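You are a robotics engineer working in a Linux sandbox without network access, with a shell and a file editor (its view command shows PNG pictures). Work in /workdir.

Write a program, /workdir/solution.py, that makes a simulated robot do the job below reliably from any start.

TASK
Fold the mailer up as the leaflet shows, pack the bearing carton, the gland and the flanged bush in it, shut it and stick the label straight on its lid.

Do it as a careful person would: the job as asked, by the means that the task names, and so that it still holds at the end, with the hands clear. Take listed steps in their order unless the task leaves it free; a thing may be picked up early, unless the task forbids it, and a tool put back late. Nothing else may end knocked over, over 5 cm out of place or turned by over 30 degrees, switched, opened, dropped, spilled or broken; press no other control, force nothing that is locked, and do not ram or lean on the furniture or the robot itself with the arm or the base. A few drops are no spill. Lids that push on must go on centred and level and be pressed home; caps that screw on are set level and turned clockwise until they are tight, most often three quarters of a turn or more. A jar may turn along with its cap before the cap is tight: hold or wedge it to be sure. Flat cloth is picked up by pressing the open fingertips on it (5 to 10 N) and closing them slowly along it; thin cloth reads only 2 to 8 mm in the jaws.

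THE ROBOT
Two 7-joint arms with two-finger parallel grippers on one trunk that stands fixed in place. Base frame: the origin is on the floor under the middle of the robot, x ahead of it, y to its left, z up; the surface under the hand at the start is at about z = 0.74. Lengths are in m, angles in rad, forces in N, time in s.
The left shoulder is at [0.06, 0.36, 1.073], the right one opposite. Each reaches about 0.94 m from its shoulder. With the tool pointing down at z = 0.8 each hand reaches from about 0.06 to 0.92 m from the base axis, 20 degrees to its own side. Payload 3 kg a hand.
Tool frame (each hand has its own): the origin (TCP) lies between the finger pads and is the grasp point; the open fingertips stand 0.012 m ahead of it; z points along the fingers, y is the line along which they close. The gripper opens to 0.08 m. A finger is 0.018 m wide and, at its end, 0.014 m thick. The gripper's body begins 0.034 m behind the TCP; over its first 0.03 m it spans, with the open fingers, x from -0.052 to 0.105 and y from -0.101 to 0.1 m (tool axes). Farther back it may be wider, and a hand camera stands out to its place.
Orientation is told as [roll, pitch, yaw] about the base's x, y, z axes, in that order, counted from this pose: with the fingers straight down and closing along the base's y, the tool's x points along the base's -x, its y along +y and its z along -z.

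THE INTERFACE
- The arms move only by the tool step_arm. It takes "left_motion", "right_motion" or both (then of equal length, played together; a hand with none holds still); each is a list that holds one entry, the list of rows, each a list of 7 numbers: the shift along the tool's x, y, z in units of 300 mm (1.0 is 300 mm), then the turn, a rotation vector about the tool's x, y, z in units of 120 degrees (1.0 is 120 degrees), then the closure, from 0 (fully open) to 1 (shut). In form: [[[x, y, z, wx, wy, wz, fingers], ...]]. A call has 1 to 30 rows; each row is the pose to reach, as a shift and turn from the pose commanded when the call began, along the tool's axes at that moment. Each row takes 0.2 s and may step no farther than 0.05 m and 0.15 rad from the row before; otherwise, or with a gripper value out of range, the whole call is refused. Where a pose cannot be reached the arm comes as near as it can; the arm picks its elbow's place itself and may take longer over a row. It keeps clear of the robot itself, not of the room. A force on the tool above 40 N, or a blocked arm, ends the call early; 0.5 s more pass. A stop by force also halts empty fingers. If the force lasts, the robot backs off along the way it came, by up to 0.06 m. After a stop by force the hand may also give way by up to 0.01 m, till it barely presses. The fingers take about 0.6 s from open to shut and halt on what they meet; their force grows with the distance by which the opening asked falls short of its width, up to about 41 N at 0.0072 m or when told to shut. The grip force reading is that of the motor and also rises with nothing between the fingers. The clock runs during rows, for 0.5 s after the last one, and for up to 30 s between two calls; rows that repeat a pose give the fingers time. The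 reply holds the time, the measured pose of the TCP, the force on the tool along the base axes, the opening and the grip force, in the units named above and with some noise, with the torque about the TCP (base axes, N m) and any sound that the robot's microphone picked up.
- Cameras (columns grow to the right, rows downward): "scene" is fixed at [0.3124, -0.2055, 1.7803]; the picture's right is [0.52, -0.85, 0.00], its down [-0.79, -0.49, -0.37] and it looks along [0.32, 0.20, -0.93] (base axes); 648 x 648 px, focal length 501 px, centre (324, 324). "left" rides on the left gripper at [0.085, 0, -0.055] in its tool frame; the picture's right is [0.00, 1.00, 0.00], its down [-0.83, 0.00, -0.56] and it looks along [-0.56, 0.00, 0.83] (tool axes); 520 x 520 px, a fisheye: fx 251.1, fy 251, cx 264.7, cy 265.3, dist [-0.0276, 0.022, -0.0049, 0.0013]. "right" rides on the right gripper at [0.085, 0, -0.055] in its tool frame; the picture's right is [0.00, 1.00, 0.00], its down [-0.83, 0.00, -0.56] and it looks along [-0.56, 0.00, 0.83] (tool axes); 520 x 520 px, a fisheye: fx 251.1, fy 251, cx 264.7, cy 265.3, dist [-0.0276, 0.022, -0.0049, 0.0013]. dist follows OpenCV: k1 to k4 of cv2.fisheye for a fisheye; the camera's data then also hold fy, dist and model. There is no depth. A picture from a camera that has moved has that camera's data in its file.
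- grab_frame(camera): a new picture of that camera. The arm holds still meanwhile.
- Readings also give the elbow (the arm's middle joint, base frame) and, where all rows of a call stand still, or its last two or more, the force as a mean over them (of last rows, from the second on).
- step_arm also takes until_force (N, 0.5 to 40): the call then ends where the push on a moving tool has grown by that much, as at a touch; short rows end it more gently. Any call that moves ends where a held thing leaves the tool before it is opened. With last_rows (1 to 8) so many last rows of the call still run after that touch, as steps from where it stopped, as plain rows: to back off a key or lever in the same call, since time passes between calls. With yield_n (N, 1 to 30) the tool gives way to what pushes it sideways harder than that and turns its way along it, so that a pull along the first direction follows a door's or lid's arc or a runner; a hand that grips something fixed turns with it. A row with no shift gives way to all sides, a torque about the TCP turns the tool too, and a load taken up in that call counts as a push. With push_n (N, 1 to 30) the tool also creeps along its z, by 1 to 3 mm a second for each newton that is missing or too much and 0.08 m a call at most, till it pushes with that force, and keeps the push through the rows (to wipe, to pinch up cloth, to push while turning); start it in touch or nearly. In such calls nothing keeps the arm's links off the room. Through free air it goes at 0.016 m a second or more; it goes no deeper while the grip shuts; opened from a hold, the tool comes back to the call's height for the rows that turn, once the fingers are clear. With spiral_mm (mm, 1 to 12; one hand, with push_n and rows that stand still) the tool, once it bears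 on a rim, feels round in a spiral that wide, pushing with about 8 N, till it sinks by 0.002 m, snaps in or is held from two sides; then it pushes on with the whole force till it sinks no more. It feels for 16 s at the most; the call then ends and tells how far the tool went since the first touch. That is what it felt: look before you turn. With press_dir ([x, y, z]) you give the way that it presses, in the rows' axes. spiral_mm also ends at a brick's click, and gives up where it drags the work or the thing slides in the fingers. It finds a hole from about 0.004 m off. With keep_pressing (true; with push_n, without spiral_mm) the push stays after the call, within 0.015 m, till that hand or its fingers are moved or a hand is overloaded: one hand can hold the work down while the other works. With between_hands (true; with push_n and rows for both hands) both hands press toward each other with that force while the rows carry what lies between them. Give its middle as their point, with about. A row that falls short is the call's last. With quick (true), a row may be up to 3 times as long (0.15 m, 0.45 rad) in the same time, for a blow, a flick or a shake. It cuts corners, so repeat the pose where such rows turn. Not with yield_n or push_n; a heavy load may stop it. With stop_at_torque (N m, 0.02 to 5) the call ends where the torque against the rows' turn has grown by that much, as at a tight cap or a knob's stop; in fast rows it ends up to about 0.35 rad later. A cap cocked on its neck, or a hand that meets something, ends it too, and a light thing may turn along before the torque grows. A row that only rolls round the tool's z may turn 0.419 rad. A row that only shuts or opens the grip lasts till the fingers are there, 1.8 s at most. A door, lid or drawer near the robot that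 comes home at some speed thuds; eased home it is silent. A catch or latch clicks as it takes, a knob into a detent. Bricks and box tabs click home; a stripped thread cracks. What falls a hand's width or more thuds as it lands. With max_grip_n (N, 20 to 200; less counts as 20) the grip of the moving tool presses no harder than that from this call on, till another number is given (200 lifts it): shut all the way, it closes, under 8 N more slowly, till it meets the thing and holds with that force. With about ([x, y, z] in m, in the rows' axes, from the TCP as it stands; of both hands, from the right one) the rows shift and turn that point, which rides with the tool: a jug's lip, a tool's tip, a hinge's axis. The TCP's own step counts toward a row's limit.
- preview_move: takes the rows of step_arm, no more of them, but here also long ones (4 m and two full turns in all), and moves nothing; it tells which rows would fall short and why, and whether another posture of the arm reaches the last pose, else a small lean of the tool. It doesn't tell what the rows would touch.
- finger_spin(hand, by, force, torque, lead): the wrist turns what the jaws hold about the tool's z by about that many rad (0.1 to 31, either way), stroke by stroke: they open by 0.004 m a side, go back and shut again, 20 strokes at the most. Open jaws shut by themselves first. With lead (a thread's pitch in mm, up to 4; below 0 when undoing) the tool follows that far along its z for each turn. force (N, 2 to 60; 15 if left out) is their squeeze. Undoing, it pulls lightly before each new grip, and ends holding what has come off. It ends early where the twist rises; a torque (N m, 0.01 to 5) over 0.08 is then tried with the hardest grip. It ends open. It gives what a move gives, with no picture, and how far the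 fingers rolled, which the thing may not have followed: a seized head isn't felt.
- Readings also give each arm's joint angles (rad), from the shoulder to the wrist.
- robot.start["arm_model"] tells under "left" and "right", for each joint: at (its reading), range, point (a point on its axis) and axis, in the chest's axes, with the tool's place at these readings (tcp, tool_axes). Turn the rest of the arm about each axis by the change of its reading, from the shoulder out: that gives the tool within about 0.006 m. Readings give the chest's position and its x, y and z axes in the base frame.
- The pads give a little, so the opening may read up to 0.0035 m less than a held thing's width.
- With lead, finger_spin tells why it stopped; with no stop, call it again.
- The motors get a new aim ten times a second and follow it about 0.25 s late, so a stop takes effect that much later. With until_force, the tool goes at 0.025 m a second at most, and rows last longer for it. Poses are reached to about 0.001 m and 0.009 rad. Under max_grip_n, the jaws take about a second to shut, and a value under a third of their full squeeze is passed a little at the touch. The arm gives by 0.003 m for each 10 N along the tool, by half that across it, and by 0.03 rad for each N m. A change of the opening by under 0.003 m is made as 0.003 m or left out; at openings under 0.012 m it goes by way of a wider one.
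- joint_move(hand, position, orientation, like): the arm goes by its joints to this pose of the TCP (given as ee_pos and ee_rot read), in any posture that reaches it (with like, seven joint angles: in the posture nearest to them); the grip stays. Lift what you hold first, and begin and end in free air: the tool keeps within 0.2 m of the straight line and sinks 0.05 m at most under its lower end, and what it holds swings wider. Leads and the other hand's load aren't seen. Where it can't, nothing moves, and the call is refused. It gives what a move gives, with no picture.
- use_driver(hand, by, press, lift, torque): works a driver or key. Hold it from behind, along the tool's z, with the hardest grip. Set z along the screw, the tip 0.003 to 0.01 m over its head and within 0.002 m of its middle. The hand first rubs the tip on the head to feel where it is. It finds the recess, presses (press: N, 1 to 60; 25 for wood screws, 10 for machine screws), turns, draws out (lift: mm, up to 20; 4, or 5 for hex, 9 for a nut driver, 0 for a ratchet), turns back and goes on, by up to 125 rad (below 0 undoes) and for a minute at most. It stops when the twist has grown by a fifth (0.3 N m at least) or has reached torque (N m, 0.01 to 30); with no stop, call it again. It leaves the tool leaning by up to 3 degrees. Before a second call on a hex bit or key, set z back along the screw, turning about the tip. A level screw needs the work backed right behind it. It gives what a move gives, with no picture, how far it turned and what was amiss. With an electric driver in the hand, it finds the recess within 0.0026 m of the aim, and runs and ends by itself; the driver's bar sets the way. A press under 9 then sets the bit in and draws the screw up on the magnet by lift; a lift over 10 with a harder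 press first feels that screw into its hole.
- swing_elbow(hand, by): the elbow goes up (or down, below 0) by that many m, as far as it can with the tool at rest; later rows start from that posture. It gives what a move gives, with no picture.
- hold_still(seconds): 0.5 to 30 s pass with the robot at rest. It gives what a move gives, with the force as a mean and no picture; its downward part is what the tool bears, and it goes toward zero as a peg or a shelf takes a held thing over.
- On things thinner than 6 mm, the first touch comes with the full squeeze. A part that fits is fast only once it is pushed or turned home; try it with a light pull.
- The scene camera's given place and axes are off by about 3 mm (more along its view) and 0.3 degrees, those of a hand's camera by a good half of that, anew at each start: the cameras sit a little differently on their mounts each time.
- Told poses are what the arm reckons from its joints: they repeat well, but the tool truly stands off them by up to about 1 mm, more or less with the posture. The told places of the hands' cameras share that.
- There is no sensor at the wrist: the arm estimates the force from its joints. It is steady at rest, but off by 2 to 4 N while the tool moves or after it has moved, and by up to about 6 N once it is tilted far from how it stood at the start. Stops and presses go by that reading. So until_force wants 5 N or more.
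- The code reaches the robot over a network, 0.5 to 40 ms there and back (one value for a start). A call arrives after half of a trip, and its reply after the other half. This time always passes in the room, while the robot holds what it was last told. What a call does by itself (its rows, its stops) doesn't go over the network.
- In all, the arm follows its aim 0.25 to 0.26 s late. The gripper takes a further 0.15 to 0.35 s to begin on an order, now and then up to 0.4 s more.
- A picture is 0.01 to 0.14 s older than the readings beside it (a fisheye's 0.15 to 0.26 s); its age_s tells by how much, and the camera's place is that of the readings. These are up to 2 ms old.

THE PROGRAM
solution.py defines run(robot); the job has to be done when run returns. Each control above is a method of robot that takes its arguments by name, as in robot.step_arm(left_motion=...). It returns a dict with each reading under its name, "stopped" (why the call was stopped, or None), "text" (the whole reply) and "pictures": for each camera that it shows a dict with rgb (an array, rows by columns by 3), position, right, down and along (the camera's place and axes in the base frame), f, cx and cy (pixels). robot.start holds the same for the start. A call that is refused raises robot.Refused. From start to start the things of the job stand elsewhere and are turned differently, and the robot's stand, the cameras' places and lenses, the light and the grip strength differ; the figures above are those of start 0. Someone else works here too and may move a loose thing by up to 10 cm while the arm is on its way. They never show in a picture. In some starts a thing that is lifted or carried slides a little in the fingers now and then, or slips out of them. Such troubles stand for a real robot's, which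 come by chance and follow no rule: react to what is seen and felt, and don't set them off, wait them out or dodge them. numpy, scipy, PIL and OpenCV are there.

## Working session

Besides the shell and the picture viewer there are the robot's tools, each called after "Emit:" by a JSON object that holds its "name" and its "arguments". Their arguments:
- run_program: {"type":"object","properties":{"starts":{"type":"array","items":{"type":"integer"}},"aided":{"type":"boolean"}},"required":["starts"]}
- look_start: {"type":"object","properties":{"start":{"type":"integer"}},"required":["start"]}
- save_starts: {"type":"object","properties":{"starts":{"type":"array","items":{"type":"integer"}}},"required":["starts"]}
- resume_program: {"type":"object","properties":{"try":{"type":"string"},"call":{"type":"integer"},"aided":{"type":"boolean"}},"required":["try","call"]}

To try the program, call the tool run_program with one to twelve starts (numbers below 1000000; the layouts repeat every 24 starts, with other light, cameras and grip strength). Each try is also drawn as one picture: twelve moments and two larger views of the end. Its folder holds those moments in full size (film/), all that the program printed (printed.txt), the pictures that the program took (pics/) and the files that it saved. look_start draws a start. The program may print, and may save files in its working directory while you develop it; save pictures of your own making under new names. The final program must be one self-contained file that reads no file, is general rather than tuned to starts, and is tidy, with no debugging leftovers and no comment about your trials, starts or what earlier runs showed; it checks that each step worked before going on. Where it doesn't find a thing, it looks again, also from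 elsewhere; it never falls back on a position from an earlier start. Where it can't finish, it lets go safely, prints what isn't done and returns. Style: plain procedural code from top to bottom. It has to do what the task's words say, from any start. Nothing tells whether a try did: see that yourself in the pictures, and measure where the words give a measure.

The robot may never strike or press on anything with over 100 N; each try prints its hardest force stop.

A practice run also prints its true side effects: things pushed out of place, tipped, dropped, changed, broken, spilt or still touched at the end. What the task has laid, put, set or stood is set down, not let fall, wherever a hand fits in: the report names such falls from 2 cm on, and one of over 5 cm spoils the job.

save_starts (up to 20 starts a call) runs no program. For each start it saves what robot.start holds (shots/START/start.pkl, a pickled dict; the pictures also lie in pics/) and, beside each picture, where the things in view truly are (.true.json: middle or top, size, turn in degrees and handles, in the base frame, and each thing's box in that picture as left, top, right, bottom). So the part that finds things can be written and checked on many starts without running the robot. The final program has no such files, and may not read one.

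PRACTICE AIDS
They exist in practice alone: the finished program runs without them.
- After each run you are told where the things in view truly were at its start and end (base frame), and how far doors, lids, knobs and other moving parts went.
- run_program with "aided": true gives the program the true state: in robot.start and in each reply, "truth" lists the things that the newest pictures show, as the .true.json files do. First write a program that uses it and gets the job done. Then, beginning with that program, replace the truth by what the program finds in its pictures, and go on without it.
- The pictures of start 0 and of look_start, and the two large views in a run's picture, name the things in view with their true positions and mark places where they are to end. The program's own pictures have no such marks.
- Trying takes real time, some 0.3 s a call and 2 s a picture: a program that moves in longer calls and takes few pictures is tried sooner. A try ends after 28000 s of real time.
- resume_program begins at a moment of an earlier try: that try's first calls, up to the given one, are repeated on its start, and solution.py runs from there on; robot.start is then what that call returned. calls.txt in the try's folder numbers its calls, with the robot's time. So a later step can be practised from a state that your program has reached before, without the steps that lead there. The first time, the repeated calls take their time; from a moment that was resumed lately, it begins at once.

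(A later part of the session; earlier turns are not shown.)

```bash
cd /workdir; cat src/a_see.py
```

```text
# ---------------------------------------------------------------- seeing

MOUNT_SPREAD = np.array([1.8, 1.8, 2.2, 0.2, 0.2, 0.2])     # mm and degrees that a camera may sit off its told place
WINDOW = np.ones((7, 7), np.uint8)


def sorted_picture(hand, picture):
    """The picture with its pixels sorted by colour. The table's wood sets the white balance.

    Only broad wood counts as table, since the card's cut edges have the same colour.
    """
    red, green, blue = cv2.split(cv2.GaussianBlur(picture['rgb'].astype(np.float32), (0, 0), 0.7))
    rows, columns = np.indices(red.shape) - np.array([picture['cy'], picture['cx']])[:, None, None]
    usable = (np.hypot(rows, columns) < 272) & (rows < 168 - 0.0011 * columns ** 2)
    tint, flush = (blue - red) / (blue + red + 12), (red - green) / (red + green + 12)
    light = (red + green + blue) / 3
    brown = usable & (tint < -0.15) & (tint > -0.42) & (flush < 0.2) & (light > 50)
    tint, flush, light = tint - np.median(tint[brown]) - 0.28, flush - np.median(flush[brown]) + 0.1, light / np.median(light[brown])
    grey, wood = usable & (np.abs(tint) < 0.15), usable & (np.abs(tint + 0.29) < 0.12) & (flush < 0.2)
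    return dict(picture, hand=hand, yellow=-tint - flush - 0.18, light=light, blueness=blue - red, blue=usable & (tint > 0.22),
                wood=wood, table=cv2.morphologyEx(np.uint8(wood), cv2.MORPH_OPEN, WINDOW) > 0,
                white=grey & (light > 1.25), dark=grey & (light < 0.85))


def take_pictures(*hands):
    note(S['robot'].hold_still(seconds=0.5))
    return [sorted_picture(hand, note(S['robot'].grab_frame(camera=hand))['pictures'][hand]) for hand in hands]


def project(picture, positions, mount=None):
    """The pixels of positions in a fisheye picture."""
    mount = S['mount'][picture['hand']] if mount is None else mount
    axes = np.array([picture['right'], picture['down'], picture['along']])
    seen = ((positions - picture['position']) @ axes.T - mount[:3] / 1000) @ turn(mount[3:], 1)
    aside = np.hypot(seen[..., 0], seen[..., 1]) + 1e-9
    angle = np.minimum(np.arctan2(aside, seen[..., 2]), 1.6)
    bent = angle * np.polyval([*picture['dist'][::-1], 1], angle ** 2)
    return seen[..., :2] * (bent / aside)[..., None] * (picture['f'], picture['fy']) + (picture['cx'], picture['cy'])


def sample(image, pixels):
    """An image's values at a two-dimensional array of pixels."""
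    return cv2.remap(np.asarray(image, np.float32), np.asarray(pixels, np.float32), None, cv2.INTER_LINEAR)


def covered(image, faces):
    mask = np.zeros(image.shape, np.uint8)
    for face in faces:
        cv2.fillPoly(mask, [np.round(face * 8).astype(np.int32)], 1, shift=3)
    return mask


def edge_image(signal, inside, outside):
    """An image that falls through zero where the inside colour gives way to the outside one."""
    near = cv2.dilate(inside.astype(np.uint8), WINDOW) & cv2.dilate(outside.astype(np.uint8), WINDOW)
    return np.where(near, signal - (cv2.dilate(signal, WINDOW) + cv2.erode(signal, WINDOW)) / 2, np.nan)


def edge_offsets(edges, faces, reach):
    """For the points round some faces: the way out, and how many pixels that way the edge is seen (inf where it is not)."""
    points = np.vstack(faces)
    tangents = np.vstack([(np.roll(face, -1, 0) - np.roll(face, 1, 0)) * np.copysign(1, cv2.contourArea(face.astype(np.float32), True))
                          for face in faces])
    normals = tangents[:, ::-1] * (1, -1) / (np.linalg.norm(tangents, axis=1, keepdims=True) + 1e-9)
    steps = np.arange(-reach, reach + 0.1, 0.5)
    profile = sample(edges, points[:, None] + steps[:, None] * normals[:, None])
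    on_rim = sample(covered(edges, faces), points[:, None] + np.array([[2.5], [5]]) * normals[:, None]).max(axis=1) < 0.3
    falling = (profile[:, :-1] > 0) & (profile[:, 1:] < 0) & on_rim[:, None]
    crossings = np.where(falling, steps[:-1] + 0.5 * profile[:, :-1] / np.maximum(-np.diff(profile), 1e-9), np.inf)
    return normals, crossings[np.arange(len(points)), np.abs(crossings).argmin(axis=1)]


def fit_edges(edge_images, draw, guess, spread, reaches=(14, 10, 7, 5, 4, 3, 3)):
    """The values, near the guess, for which the faces that `draw` gives for each picture end at that picture's edges."""
    def points(change):
        return np.vstack([np.vstack(faces) for faces in draw(guess + change * spread)])
    change = np.zeros(len(guess))
    for reach in reaches:
        found = [edge_offsets(*entry, reach) for entry in zip(edge_images, draw(guess + change * spread))]
        normals, offsets = (np.concatenate(part) for part in zip(*found))
        seen, now = np.isfinite(offsets), points(change)
        slopes = np.column_stack([((points(change + step) - now) * normals).sum(axis=1)[seen] * 100 for step in np.eye(len(guess)) / 100])
        weights = 0.4 / (1 + (4 * offsets[seen] / reach) ** 2)
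        change += np.linalg.solve(slopes.T * weights @ slopes + np.eye(len(guess)), slopes.T * weights @ offsets[seen] - change)
    return guess + change * spread


def best_frame(pictures, points, votes, around, reach, turns, stride):
    """The frame, within `reach` m and `turns` degrees of another, in which the pixels of some points get the most votes."""
    step = np.array([stride, stride, 10])
    span = np.ceil([reach, reach, turns] / step)
    for _ in range(3):
        xs, ys, yaws = (middle + size * np.arange(-count, count + 1) for middle, size, count in zip(around, step, span))
        shifts = np.array([(x, y, 0) for x in xs for y in ys])
        tally = np.array([sum(votes(picture, project(picture, shifts[:, None] + place((0, 0, yaw), points))) for picture in pictures)
                          for yaw in yaws])
        yaw, shift = np.unravel_index(tally.argmax(), tally.shape)
        around, step, span = (*shifts[shift, :2], yaws[yaw]), step / 3, (3, 3, 3)
    return around


# ---------------------------------------------------------------- seeing the mailer

MID = 1.5           # mm, half the card's thickness
# Each panel of the flat blank: the panel that it hangs on, and its corners (mm), counter-clockwise from its crease.
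MIDDLE_PANELS = {
    'floor': (None, [(-98.3, -59), (98.3, -59), (98.3, 59), (-98.3, 59)]),
    'front wall': ('floor', [(95, -59), (-95, -59), (-95, -123.5), (-11, -123.5), (-7, -114), (7, -114), (11, -123.5), (95, -123.5)]),
    'back wall': ('floor', [(-95, 59), (95, 59), (95, 124.1), (-95, 124.1)]),
    'lid': ('back wall', [(-87, 124.1), (87, 124.1), (87, 238.7), (-87, 238.7)]),
    'tuck': ('lid', [(-82.5, 238.7), (82.5, 238.7), (82.5, 279), (77, 291.5), (64, 297), (-64, 297), (-77, 291.5), (-82.5, 279)])}
SIDE_PANELS = {
    'front ear': ('front wall', [(94.9, -61), (94.9, -120), (125, -120), (149.5, -106), (149.5, -61)]),
    'back ear': ('back wall', [(94.9, 120), (94.9, 61), (149.5, 61), (149.5, 106), (125, 120)]),
    'outer wall': ('floor', [(98.3, 59.5), (98.3, -59.5), (163.3, -59.5), (163.3, 59.5)]),
    'wall top': ('outer wall', [(163.3, 55.5), (163.3, -55.5), (170, -55.5), (170, 55.5)]),
    'inner wall': ('wall top', [(170, 55.5), (170, -55.5), (232.5, -52.5), (232.5, 52.5)]),
    'wing': ('lid', [(87, 232), (87, 127), (105, 133), (120, 146), (142, 175), (142, 211.5)])}


def dense(polygon, spacing):
    corners = np.asarray(polygon, float)
    rim = np.vstack([np.linspace(a, b, max(1, int(np.ceil(np.linalg.norm(b - a) / spacing))), endpoint=False)
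                     for a, b in zip(corners, np.roll(corners, -1, axis=0))])
    return np.column_stack([rim, np.zeros(len(rim))])


def all_panels():
    """For each panel: the one that it hangs on, a point of its crease, the crease's direction and the panel's rim."""
    outlines = dict(MIDDLE_PANELS)
    for hand in HANDS:
        for name, (parent, corners) in SIDE_PANELS.items():
            own = corners if hand == 'right' else [(-x, y) for x, y in corners[1::-1] + corners[:1:-1]]
            outlines[hand + ' ' + name] = (parent if parent in MIDDLE_PANELS else hand + ' ' + parent, own)
    rims = {name: (parent, dense(corners, 6) + UP * MID) for name, (parent, corners) in outlines.items()}
    return {name: (parent, rim[0], (rim[1] - rim[0]) / np.linalg.norm(rim[1] - rim[0]), rim) for name, (parent, rim) in rims.items()}


PANELS = all_panels()
OUTLINE = np.vstack([rim for *_, rim in PANELS.values()])[::4]


def folded(angles):
    """Each panel's rim and normal in the mailer's frame, for the angles of the creases that are not flat."""
    poses = {None: (np.eye(3), np.zeros(3))}
    for name, (parent, pivot, axis, _) in PANELS.items():
        rotation, shift = poses[parent]
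        fold = turn(axis, angles[name]) if name in angles else np.eye(3)
        poses[name] = (rotation @ fold, shift + rotation @ (pivot - fold @ pivot))
    return [(rim @ poses[name][0].T + poses[name][1], poses[name][0][:, 2]) for name, (*_, rim) in PANELS.items()]


def mailer_faces(picture, frame, angles, mount=None):
    """The panels' faces that are turned to the camera, in pixels."""
    eye = local(frame, picture['position'])
    faces = [rim + normal * MID * np.clip((eye - rim[0]) @ normal / 10, -1, 1) for rim, normal in folded(angles)]
    return np.split(project(picture, place(frame, np.vstack(faces)), mount), np.cumsum([len(face) for face in faces[:-1]]))


def card_edges(pictures):
    return [edge_image(picture['blueness'], cv2.dilate(np.uint8(picture['blue']), WINDOW, iterations=2), picture['table']) for picture in pictures]


def search_mailer(pictures, angles, around, reach, turns):
    """The frame in which the mailer's shape covers the most card and the least table."""
    faces = [rim[::4] for rim, _ in folded(angles)]
    ends = np.cumsum([len(face) for face in faces[:-1]])

    def votes(picture, candidates):
        image = cv2.resize(np.float32(2.0 * picture['blue'] - picture['wood']), None, fx=0.25, fy=0.25, interpolation=cv2.INTER_AREA)
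        return np.array([np.vdot(image, covered(image, np.split(pixels / 4 - 0.375, ends))) for pixels in candidates])
    return best_frame(pictures, np.vstack(faces), votes, around, reach, turns, 0.03)


def fit_mailer(pictures, frame, angles):
    """The mailer's frame and the angles of its folded creases."""
    def draw(values):
        return [mailer_faces(picture, values[:3], dict(zip(angles, values[3:]))) for picture in pictures]
    values = fit_edges(card_edges(pictures), draw, np.array([*frame, *angles.values()], float), np.array([0.01, 0.01, 4] + [3] * len(angles)))
    return tuple(values[:3]), dict(zip(angles, values[3:]))


def fit_cameras(pictures, frame):
    """Finds how the hands' cameras really sit, from views of the flat blank. Returns its frame."""
    def draw(values):
        return [mailer_faces(picture, values[:3], {}, values[3:].reshape(2, 6)[HANDS.index(picture['hand'])]) for picture in pictures]
    values = fit_edges(card_edges(pictures), draw, np.r_[frame, np.zeros(12)], np.r_[0.01, 0.01, 4, MOUNT_SPREAD, MOUNT_SPREAD])
    S['mount'] = dict(zip(HANDS, values[3:].reshape(2, 6)))
    return tuple(values[:3])


def misfit(pictures, frame, angles):
    """The share of the mailer's picture in which the table shows instead, or card where the table should."""
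    wrong = right = 0
    for picture in pictures:
        mask = covered(picture['blue'], mailer_faces(picture, frame, angles))
        flat = covered(picture['blue'], mailer_faces(picture, frame, {}))
        wrong += (picture['table'] & (cv2.erode(mask, WINDOW) > 0)).sum() + (picture['blue'] & (flat > cv2.dilate(mask, WINDOW))).sum()
        right += (picture['blue'] & (mask > 0)).sum()
    return (wrong + 30) / (wrong + right + 30)


# ---------------------------------------------------------------- seeing the table, the parts and the label

MAP_CELL = 2.0      # mm
MAP = np.stack(np.meshgrid(np.arange(0.1, 1.1, MAP_CELL / 1000), np.arange(-0.8, 0.8, MAP_CELL / 1000), [TABLE], indexing='ij'), -1)[:, :, 0]
PART_HEIGHT = {'bearing carton': 10, 'gland': 13, 'flanged bush': 18}     # mm, of what marks a part in a picture
PART_CORNERS = {'bearing carton': 4, 'gland': 6, 'flanged bush': 0}
FEEDER_TOP = 75.3
FEEDER_SIDE = (0.57, -0.42, -90.0)      # the middle of the table's right half
FEEDER_OUTLINE = dense([(-60, -17), (-30, -42), (30, -42), (60, -17), (60, 101), (-60, 101)], 200)
LABEL_OUTLINE = dense([(-30, -40), (30, -40), (30, 40), (-30, 40)], 4)


def map_cells(positions):
    cells = np.clip(np.round((positions[..., :2] - MAP[0, 0, :2]) * 1000 / MAP_CELL).astype(int), 0, np.array(MAP.shape[:2]) - 1)
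    return cells[..., 0], cells[..., 1]


def paint(image, positions, value):
    cv2.fillConvexPoly(image, cv2.convexHull(np.column_stack(map_cells(positions)[::-1]).astype(np.int32)), value)


def map_table(pictures, frame, label):
    """The table's front edge, and for each cell of the map how far (mm) it lies from the feeder, the leaflet and the table's other rims."""
    seen = np.uint8(sum(sample(picture['wood'], project(picture, MAP)) for picture in pictures) > 0.5)
    bright = np.uint8(sum(sample(picture['wood'] & (picture['light'] > 0.6), project(picture, MAP)) for picture in pictures) > 0.5)
    front = int(np.median(cv2.erode(bright, WINDOW)[:, np.abs(MAP[0, :, 1]) < 0.5].argmax(axis=0))) - 3
    paint(seen, place(frame, OUTLINE), 1)
    pieces = cv2.connectedComponents(cv2.morphologyEx(seen, cv2.MORPH_OPEN, WINDOW))[1]
    _, holes, sizes, _ = cv2.connectedComponentsWithStats(np.uint8(pieces != pieces[map_cells(place(frame, (0, 0, 0)))]))
    free = np.uint8((holes == 0) | (sizes[holes, cv2.CC_STAT_AREA] * MAP_CELL ** 2 < 7000))
    free[:front + 12] = 1
    paint(free, place(label, FEEDER_OUTLINE), 0)
    return MAP[front, 0, 0], MAP_CELL * (cv2.distanceTransform(free, cv2.DIST_L2, 5) - cv2.distanceTransform(1 - free, cv2.DIST_L2, 5))


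def free_room(positions):
    return S['room'][map_cells(positions)].min()


def find_part(picture, name):
    """How well the best place in a picture looks like the part (about 1), and its frame."""
    pixels = project(picture, MAP + UP * PART_HEIGHT[name] / 1000)
    yellow, light = sample(picture['yellow'], pixels), sample(picture['light'], pixels)
    blue = sample(cv2.dilate(picture['blue'].astype(np.uint8), WINDOW[:5, :5]), pixels)
    strange = np.clip(1 - blue - sample(picture['wood'], pixels), 0, 1)
    pale = np.clip(-(yellow + 0.03) / 0.07, 0, 1) * (1 - blue)
    across, along = np.mgrid[-30:31, -30:31] * MAP_CELL

    def ring(image, inner, outer, corners=0):
        zone = np.clip(np.minimum(np.hypot(across, along) - inner, outer - np.hypot(across, along)) / MAP_CELL + 0.5, 0, 1)
        return cv2.filter2D(image, -1, zone * np.cos(corners * np.arctan2(along, across)) / zone.sum())
    if name == 'bearing carton':
        score = 0.95 * ring(pale, -2, 28) - 1.7 * ring(strange, 48, 56)
    elif name == 'gland':
        score = 1.2 * (ring(pale, 12, 19) - ring(pale, -2, 9)) - 2 * ring(strange, 32, 40)
    else:
        shade = 1 - ring(light, -2, 9) / (ring(light, 11, 16) + ring(light, 24, 34) + 0.01) * 2
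        score = 2 * shade - 2 * ring(np.maximum(pale, blue), -2, 18) - 2 * ring(strange, 32, 40)
    column, row = (pixels - (picture['cx'], picture['cy'])).transpose(2, 0, 1)
    in_view = (np.hypot(column, row) < 238) & (row < np.where(np.abs(column) < 75, 140, 55))       # off the rim and the open fingers
    score = np.where(in_view & (S['room'] > 15) & (MAP[..., 0] > S['edge']) & (from_shoulder('left', MAP.T)[0].T < 0.88), score, 0)
    peak = np.unravel_index(score.argmax(), score.shape)
    near = np.linalg.norm(MAP - MAP[peak], axis=-1) < 0.012
    middle = np.average(MAP[near], axis=0, weights=np.maximum(score[near] - score[peak] + 0.12, 0))
    corners = PART_CORNERS[name]
    if not corners:
        return score[peak], (*middle[:2], 0.0)
    headings, radii = np.arange(0, 360, 5), np.linspace(0.9, 1.1, 5) * (30 if corners == 4 else 19.5)
    around = middle + (radii[:, None, None] * np.array([heading(a) for a in headings]) + UP * PART_HEIGHT[name]) / 1000
    wave = -sample(np.maximum(picture['yellow'], -0.14), project(picture, around)).sum(axis=0) @ np.exp(1j * corners * np.radians(headings))
    return score[peak], (*middle[:2], np.angle(wave, deg=True) / corners + (45 if corners == 4 else 0))


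def share_of(pictures, colour, frame, points):
    return max(sample(picture[colour], project(picture, place(frame, points)[None])).mean() for picture in pictures)


def fit_label(pictures, frame, top, reaches):
    """How well the label shows (about 1) near a frame at a height, and its own frame."""
    edges = [edge_image(picture['light'], picture['white'], ~picture['white']) for picture in pictures]
    frame = tuple(fit_edges(edges, lambda values: [[project(picture, place(values, LABEL_OUTLINE + UP * top))] for picture in pictures],
                            np.array(frame), np.array([0.01, 0.01, 5]), reaches))
    return share_of(pictures, 'white', frame, 0.88 * LABEL_OUTLINE + UP * top), frame


def find_label(pictures, around, reach):
    """How well the label shows on its feeder (about 1), and its frame. The feeder lies toward its Y."""
    label = np.vstack([LABEL_OUTLINE[::2] * share for share in (0.88, 0.4)]) + UP * FEEDER_TOP
    feeder = np.array([(x, y, FEEDER_TOP) for x in range(-51, 52, 17) for y in range(0, 91, 15) if abs(x) > 40 or y > 50])

    def votes(picture, candidates):
        return sum(sample(picture[colour] * 1.0 - picture['wood'], pixels).sum(axis=1)
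                   for colour, pixels in zip(('white', 'dark'), np.split(candidates, [len(label)], axis=1)))
    frame = best_frame(pictures, np.vstack([label, feeder]), votes, around, reach, 60, 0.009)
    score, frame = fit_label(pictures, frame, FEEDER_TOP, (5, 4, 3, 2, 2))
    return min(score, share_of(pictures, 'dark', frame, feeder)), frame


# ---------------------------------------------------------------- looking

BASE = (0.0, 0.0, 0.0)
GOOD_FIT = 0.02


def look_pose(frame, hand, shift=(0, 0, 0)):
    """The hand high beside the mailer, with its camera over the front wall."""
    return tip_pose(frame, np.add((SIDE[hand] * 180, -25, 220), shift), -90, gap=80)


def rest_pose(hand):
    return tip_pose(BASE, (480, -SIDE[hand] * 430, 230), 180, gap=80)


def square_to_robot(frame):
    return max(0.44, frame[0]), frame[1], -90.0


def apart(a, b):
    """By how many mm two frames differ, at 150 mm from their middle."""
    return 1000 * np.hypot(a[0] - b[0], a[1] - b[1]) + 150 * abs(np.radians(wrap(a[2] - b[2])))


def see_mailer(hands, *folds):
    """Finds the mailer, from where the hands are or else from elsewhere, and notes which of these sets of new folds it shows."""
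    options = [{**S['folds'], **fold} for fold in folds or [{}]]
    for shift in (None, (0, 0, 40), (0, 30, 80)):
        if shift:
            travel_both({hand: (*look_pose(square_to_robot(S['frame']), hand, shift)[:2], None) for hand in hands}, 260)
        pictures = take_pictures(*hands)
        for moved in (False, True):
            fits = [fit_mailer(pictures, search_mailer(pictures, angles, S['frame'], 0.14, 40) if moved else S['frame'], angles) for angles in options]
            misfits = [misfit(pictures, *fit) + 0.001 * rank for rank, fit in enumerate(fits)]
            best = np.argmin(misfits); vet(pictures, *fits[best], options, misfits)
            if misfits[best] < GOOD_FIT:
                S.update(frame=fits[best][0], angles=fits[best][1], folds=options[best])
                return S['frame']
    raise Trouble('the mailer does not look as it should')


def has_moved(*hands):
    return apart(S['frame'], see_mailer(hands)) > 7


def look(hand, *folds, shift=(0, 0, 0)):
    travel(hand, look_pose(S['frame'], hand, shift), 200)
    return see_mailer([hand], *folds)


def angle_of(crease):
    return S['angles'].get(crease, 0)


def see_part(name, pictures=()):
    """Finds a part in the pictures at hand, or else looks for it from high over the table. Returns its frame."""
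    for spot in (None, (470, 330, 280), (600, 330, 280), (470, 160, 300)):
        if spot:
            travel('left', tip_pose(BASE, spot, 180, gap=80), 290)
            pictures = take_pictures('left')
        score, frame = max([find_part(picture, name) for picture in pictures] + [(0, BASE)]); vet_part(pictures, name, score, frame)
        if score > 0.6:
            S['parts'][name] = frame
            return frame
    raise Trouble('the %s was not found' % name)


def see_label(pictures, around, reach):
    for spot in (None, (520, -400, 290), (680, -400, 290)):
        if spot:
            travel('right', tip_pose(BASE, spot, 180, gap=80), 290)
            pictures, around, reach = take_pictures('right'), FEEDER_SIDE, 0.24
        score, frame = find_label(pictures, around, reach); vet_label(pictures, score, frame)
        if score > 0.8:
            S['label'] = frame
            return frame
    raise Trouble('the label was not found')


def survey():
    """Looks the table over from both sides and from above the blank."""
    for _ in range(3):
        S.update(mount={hand: np.zeros(6) for hand in HANDS}, folds={}, angles={}, parts={})
        travel_both({hand: tip_pose(BASE, (490, -SIDE[hand] * 380, 320), -90 * SIDE[hand], 90 * SIDE[hand], 12, gap=80) for hand in HANDS}, 330)
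        pictures = take_pictures(*HANDS)
        frame = search_mailer(pictures, {}, (0.5, -0.05, 0), 0.24, 180)
        travel_both({hand: look_pose(square_to_robot(frame), hand) for hand in HANDS}, 230)
        pictures += take_pictures(*HANDS)
        S['frame'] = fit_cameras(pictures, search_mailer(pictures, {}, frame, 0.05, 180)); vet(pictures, S['frame'], {}, [{}], [0])
        if max(misfit(pictures[:2], S['frame'], {}), misfit(pictures[2:], S['frame'], {})) < GOOD_FIT:
            break
    else:
        raise Trouble('the flat mailer was not found')
    S['edge'], S['room'] = map_table(pictures, S['frame'], see_label(pictures[1::2], FEEDER_SIDE, 0.24))
    for name in PART_HEIGHT:
        see_part(name, pictures[::2])
```

```bash
cd /workdir; cat src/b_carry.py
```

```text
# ---------------------------------------------------------------- the flat blank and its surroundings

TURN_POINT = np.array([0.0, 55.0, 0.0])     # middle of the smallest circle round the blank
TRUNK_EDGE = 0.17
PART_RADIUS = {'bearing carton': 36, 'gland': 21, 'flanged bush': 19}
PART_WIDTH = {'bearing carton': 50, 'gland': 36, 'flanged bush': 38}
PART_PERIOD = {'bearing carton': 90, 'gland': 60, 'flanged bush': 30}
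GRASP_HEIGHT = 7.0
HAND_BODY = np.array([(x, y, 0) for x in (-25, 25) for y in (-101, 0, 101)] + [(108, 0, 0), (-55, 0, 0)])   # the camera is toward +x
UPRIGHT_REACH = 0.782
SLIDE_HEIGHT = 1.4
CORNERS = list(product((1, -1), ('front', 'back', 'notch'), (0, 90, 180, 270)))     # the side, the corner and the camera's heading
OPPOSITE_CORNERS = [(i, j) for (i, a), (j, b) in product(enumerate(CORNERS), repeat=2)
                    if a[0] != b[0] and {a[1], b[1]} in ({'front', 'back'}, {'notch'})]


def edge_frame():
    """Where the front wall stands out over the table's edge, as far as the robot's stand leaves room for a finger."""
    return S['edge'] + 0.1235 - np.clip(S['edge'] - TRUNK_EDGE - 0.02, 0.008, 0.018), 0.09, -90.0


def at_edge(frame, goal):
    """Whether a finger fits between the table's edge and the robot's stand under the front wall."""
    x, y, _ = place(frame, (PINCH_X, -123.5, 0))
    return max(TRUNK_EDGE + 0.018, S['edge'] - 0.03) < x < S['edge'] - 0.007 and apart(frame, goal) < 25


def work_frame():
    """Where the blank is folded: front wall toward the robot, clear of the leaflet, with room for a hand beside the feeder."""
    hand_room = [(x, y, 0) for x in (260, 310, 360) for y in range(-140, 141, 35)]

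    def cost(spot):
        room = free_room(place(spot, np.vstack([OUTLINE, hand_room])))
        return 20 * max(0, 16 - room) + 5000 * max(0, max(0.45, S['edge'] + 0.115) - spot[0]) + 1000 * abs(spot[0] - 0.48) + 700 * spot[1]
    return min([(x, y, -90.0) for x in np.arange(0.34, 0.64, 0.005) for y in np.arange(0.09, 0.28, 0.01)], key=cost)


def frames_between(a, b):
    """Frames from a (left out) to b, in short steps, turning about the blank's middle."""
    p, q = place(a, TURN_POINT), place(b, TURN_POINT)
    count = int(max(1, np.ceil(np.linalg.norm(q - p) / 0.015), np.ceil(abs(b[2] - a[2]) / 4)))
    return [about_middle(p + t * (q - p), a[2] + t * (b[2] - a[2])) for t in np.arange(1, count + 1) / count]


def near(frame, other):
    """The frame, with its yaw counted within half a turn of the other's."""
    return frame[0], frame[1], other[2] + wrap(frame[2] - other[2])


def way_to_work(frame):
    """Sideways first, and then away from the robot, so as to pass the leaflet."""
    beside = near((frame[0], *S['work'][1:]), frame)
    return frames_between(frame, beside) + frames_between(beside, near(S['work'], frame))


def about_middle(middle, yaw):
    return (*(middle[:2] - (turn(UP, yaw) @ TURN_POINT)[:2] / 1000), yaw)


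def on_table(frame, overhang):
    """The frame, moved back so that the blank overhangs the table's edge by no more than that: a whole flap would droop and catch."""
    return (frame[0] + max(0, S['edge'] - overhang - place(frame, OUTLINE)[:, 0].min()), *frame[1:])


def corner_point(side, corner, camera, play_mm):
    """The shut fingertips in an inside corner of the blank: beside the front ear or the back ear, or in the notch beside the lid."""
    wide, deep = (HALF_FINGER, THICK_FINGER) if camera % 180 == 0 else (THICK_FINGER, HALF_FINGER)
    x, y = {'front': (150.2 + wide + play_mm, -59 - deep - play_mm), 'back': (150.2 + wide + play_mm, 59 + deep + play_mm),
            'notch': (93.5 + 2 * deep + wide + 2 * play_mm, 120 + deep + play_mm)}[corner]
    return np.array([side * x, y, 0])


def corner_pose(frame, hand, corner, play_mm=1.0, z=0.0):
    """A hand in a corner, leaning toward its shoulder where it would not reach that far upright."""
    point = corner_point(*corner, play_mm)
    reach, azimuth = from_shoulder(hand, place(frame, point))
    askew = wrap(azimuth - frame[2], 90)
    out, lean = azimuth + 180 - frame[2] - askew, np.clip((reach - UPRIGHT_REACH) / 0.0031 / cos(askew), 0, 23)
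    low_edge = sin(lean) * (HALF_FINGER * abs(cos(out - corner[2])) + THICK_FINGER * abs(sin(out - corner[2])))
    return tip_pose(frame, point + UP * (z + low_edge), corner[2], out, lean)


def strokes_of(way):
    """Cuts a way into strokes (frames, the hands' opposite corners), each as long as one hold allows, and tells how awkward they are."""
    hands = np.array([[corner_point(*corner, 4), *(corner_point(*corner, 4) + HAND_BODY @ turn(UP, corner[2]).T)] for corner in CORNERS])
    points = np.array([place(frame, hands) for frame in way])
    tips, roomy = points[:, :, 0].T, S['room'][map_cells(points)].min(axis=2).T > 8
    yaws = np.array([[frame[2] + camera + 180 for frame in way] for *_, camera in CORNERS])
    picks = dict(zip(HANDS, np.array(OPPOSITE_CORNERS).T))
    strains, elbow_room = 0, 0
    for hand, own in picks.items():
        reach, azimuth = from_shoulder(hand, tips)
        possible = roomy & (np.abs(wrap(yaws - yaw_middle(hand, tips))) < 145) & (reach > 0.325) & (reach < UPRIGHT_REACH + 0.05)
        strains += np.where(possible, np.abs(wrap(yaws)) / 900 + 60 * np.maximum(0, reach - UPRIGHT_REACH), np.inf)[own]
        other = picks[OTHER[hand]]
        elbow_room = np.maximum(elbow_room, reach[other] * sin(azimuth[other] - azimuth[own]) * SIDE[hand])
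    strains += np.where(elbow_room > 0.13, 30 * np.maximum(0, 0.2 - elbow_room), np.inf)
    strokes, cost, at = [], 0.0, 0
    while at < len(way) - 1:
        totals = np.cumsum(strains[:, at:], axis=1)
        count = np.isfinite(totals).sum(axis=1).max()
        if count < 2:
            return strokes, np.inf
        best = totals[:, count - 1].argmin()
        strokes.append((way[at:at + count], {hand: CORNERS[own[best]] for hand, own in picks.items()}))
        cost, at = cost + 6 + totals[best, count - 1], at + count - 1
    return strokes, cost


def ways_between(start, goal):
    """Ways that slide, turn and slide the blank to the goal, each with how far it lets the blank overhang."""
    twist = wrap(goal[2] - start[2])
    if apart(start, goal) < 45:
        return [([start] + frames_between(start, near(goal, start)), 0)]
    twists, ways = [twist, twist - np.copysign(360, twist)][:1 + (abs(twist) > 140)], []
    for twist, overhang, aside, share in product(twists, (0, 0.016, 0.032), (-0.18, -0.13, -0.08, -0.04, 0, 0.04, 0.08), (0, 0.3, 0.6)):
        spot, end = place(goal, TURN_POINT) + (0, aside, 0), (*goal[:2], start[2] + twist)
        stops = [start] + [on_table(frame, overhang) for frame in (about_middle(spot, start[2] + share * twist), about_middle(spot, end[2]), end)]
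        way = [start] + [on_table(frame, overhang) for a, b in zip(stops, stops[1:]) for frame in frames_between(a, b)]
        way = [start] + [frame for a, b in zip(way, way[1:] + [end]) for frame in (frames_between(a, b) if apart(a, b) > 32 else [b])]
        ways.append((way, overhang))
    return ways


def plan_slide(start, goal):
    """The strokes along that way to the goal which keeps best clear and in reach."""
    plans = []
    for way, overhang in ways_between(start, goal):
        room = np.array([free_room(place(frame, OUTLINE)) for frame in way])
        tight = np.maximum(0, np.minimum(16, room[0] + 3 * np.arange(len(way))) - room)
        strokes, cost = strokes_of(way)
        plans.append((cost + (tight ** 2).sum() / 5 + 200 * overhang + 30 * max(0, max(frame[1] for frame in way) - goal[1]), strokes))
    cost, strokes = min(plans, key=lambda plan: plan[0]); log('plan %.1f' % cost, [len(frames) for frames, _ in strokes])
    check(np.isfinite(cost), 'the hands have no room to slide the mailer')
    return strokes


def slide_stroke(way, hold):
    """Takes the blank along a way, caged by the hands' fingertips, unless it has moved or a fingertip comes down on it."""
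    def poses(frames, play_mm, z=SLIDE_HEIGHT):
        return {hand: [corner_pose(frame, hand, hold[hand], play_mm, z) for frame in frames] for hand in HANDS}
    travel_both({hand: corner_pose(way[0], hand, hold[hand], 9, 110) for hand in HANDS}); log('hold', hold, len(way))
    if has_moved(*HANDS):
        return
    travel_both({hand: corner_pose(way[0], hand, hold[hand], 9, 10) for hand in HANDS}, 120)
    if not play(poses(way[:1], 9, 1), 3) and all(measured(hand)[0][2] - S['aim'][hand][0][2] < 0.0012 for hand in HANDS):
        st('down', way[0]); stop = play(poses(way[:1], 1), 3) or play(poses(way[1:], 1), 16, 4.5); st('slid', way[-1])
        S['frame'] = min(way, key=lambda frame: sum(np.linalg.norm(corner_pose(frame, hand, hold[hand])[0] - measured(hand)[0]) for hand in HANDS))
        if not stop:
            play(poses(way[-1:], 5), 3)
    move_both({hand: [raised(S['aim'][hand], 60)] for hand in HANDS})
    travel_both({hand: (*look_pose(square_to_robot(S['frame']), hand)[:2], 0) for hand in HANDS}, 130)
    see_mailer(HANDS)


# ---------------------------------------------------------------- the parts

def part_pose(position, z, grasp, gap):
    camera, lean = grasp
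    return tip_pose((position[0], position[1], 0), (0, 0, z), camera, camera + 180, lean, gap=gap)


def choose_grasp(name):
    """The heading of the hand's camera, and the lean that a part near the left shoulder calls for."""
    part = S['parts'][name]
    reach, azimuth = from_shoulder('left', part)

    def lean(camera):
        return max(0, 0.335 - reach) / 0.0036 / max(0.1, cos(camera - azimuth - 180))

    def cost(camera):
        fingers = [part[:2] + heading(camera + side)[:2] * 0.048 for side in (90, -90)]
        near = min([1000 * np.linalg.norm(finger - other[:2]) - PART_RADIUS[key]
                    for finger in fingers for key, other in S['parts'].items() if key != name] + [16])
        return abs(wrap(camera - azimuth - 180)) / 20 + max(0, lean(camera) - 30) - near - min(10, free_room(place((*part[:2], camera), HAND_BODY))) / 2
    camera = min((part[2] + turns for turns in range(0, 360, PART_PERIOD[name])), key=cost)
    return camera, min(38, lean(camera))


def holds_part(name):
    return 20 < opening('left') < PART_WIDTH[name] + 8


def pick_part(name):
    """Takes a part from the table with the left hand, after a last look at it. Returns the grasp."""
    for _ in range(6):
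        part, grasp = S['parts'][name], choose_grasp(name)
        travel('left', part_pose(part, 65, grasp, 80), 100)
        seen = see_part(name, take_pictures('left'))
        twist = wrap(seen[2] - part[2], PART_PERIOD[name])
        if np.hypot(seen[0] - part[0], seen[1] - part[1]) > 0.012 or abs(twist) > 12:
            continue
        grasp = (grasp[0] + twist, grasp[1])
        travel('left', part_pose(seen, 26, grasp, 80), 30)
        if not play({'left': [part_pose(seen, GRASP_HEIGHT, grasp, 80)]}, step=4):
            grip('left', 0, 3, max_grip_n=20); st('gripped ' + name, S['frame'], ['left'])
            if holds_part(name):
                return grasp
            let_go('left', 80)
        move('left', raised(S['aim']['left'], 55))
    raise Trouble('the %s could not be taken' % name)


def parking_spot(way, name):
    """None if the part is out of the blank's way and in easy reach, else the nearest free spot that is."""
    cage = [(x, y, 0) for x in (-175, 175) for y in (-90, 90, 140)]
    hand_room = [(x, y, 0) for x in (-260, -300, -340) for y in (-25, 15)] + [(-215, 85, 0), (-260, 85, 0)]
    swept = np.vstack([place(frame, np.vstack([OUTLINE, cage])) for frame in way] + [place(way[-1], hand_room)])[:, :2]

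    def clear(spot, margin):
        return (spot[1] > way[-1][1] + 0.22 and from_shoulder('left', spot)[0] > 0.316 + margin / 1000
                and 1000 * np.linalg.norm(swept - spot, axis=1).min() > PART_RADIUS[name] + margin)
    here = np.array(S['parts'][name][:2])
    if clear(here, 20):
        return None
    spots = [np.array([x, y]) for x in np.arange(S['edge'] + 0.06, 0.82, 0.02) for y in np.arange(0.3, 0.64, 0.02)]
    spots = [spot for spot in spots if free_room(spot) > 50 and free_room(spot + (0.06, 0)) > 50 and from_shoulder('left', spot)[0] < 0.76
             and all(np.linalg.norm(spot - other[:2]) > 0.085 for key, other in S['parts'].items() if key != name) and clear(spot, 34)]
    if not spots:
        raise Trouble('no free spot for the %s' % name)
    return min(spots, key=lambda spot: np.linalg.norm(spot - here))


def park_part(name, spot):
    before = pick_part(name)
    S['parts'][name] = (*spot, 0.0)
    reach, azimuth = from_shoulder('left', spot)
    grasp = (azimuth + 180, before[1])
    travel('left', part_pose(spot, GRASP_HEIGHT + 10, grasp, 0), 42)
    if holds_part(name):
        play({'left': [part_pose(spot, GRASP_HEIGHT + 0.3, grasp, 0)]}, step=2.5); st('parked ' + name, S['frame'], ['left'])
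    let_go('left', 80)
    move('left', raised(S['aim']['left'], 60))
    see_part(name, take_pictures('left'))


def clear_the_way(strokes):
    """Puts aside the parts that lie in the blank's way."""
    way = [frame for frames, _ in strokes for frame in frames]
    way += way_to_work(way[-1])
    for _ in range(9):
        spots = [(name, spot) for name in PART_HEIGHT for spot in [parking_spot(way, name)] if spot is not None]
        if not spots:
            return
        travel('right', rest_pose('right'), 200)
        park_part(*spots[0])
    raise Trouble('the parts could not be put aside')


def bring_to_edge():
    """Slides the blank till its front wall overhangs the table's edge."""
    goal, lag = edge_frame(), 0.002; log('edge %.3f' % S['edge'], 'work', np.round(S['work'], 3), 'from', np.round(S['frame'], 3))
    for _ in range(10):
        strokes = plan_slide(S['frame'], (goal[0] - lag, *goal[1:]))
        clear_the_way(strokes)
        for way, hold in strokes:
            if at_edge(S['frame'], goal) or apart(S['frame'], way[0]) > 20:
                break
            slide_stroke([near(S['frame'], way[0])] + way[1:], hold)
        if at_edge(S['frame'], goal):
            return
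        if apart(S['frame'], goal) < 15:
            lag += (place(S['frame'], (PINCH_X, -123.5, 0)) - place(goal, (PINCH_X, -123.5, 0)))[0]
    raise Trouble('the mailer did not come to the edge')
```

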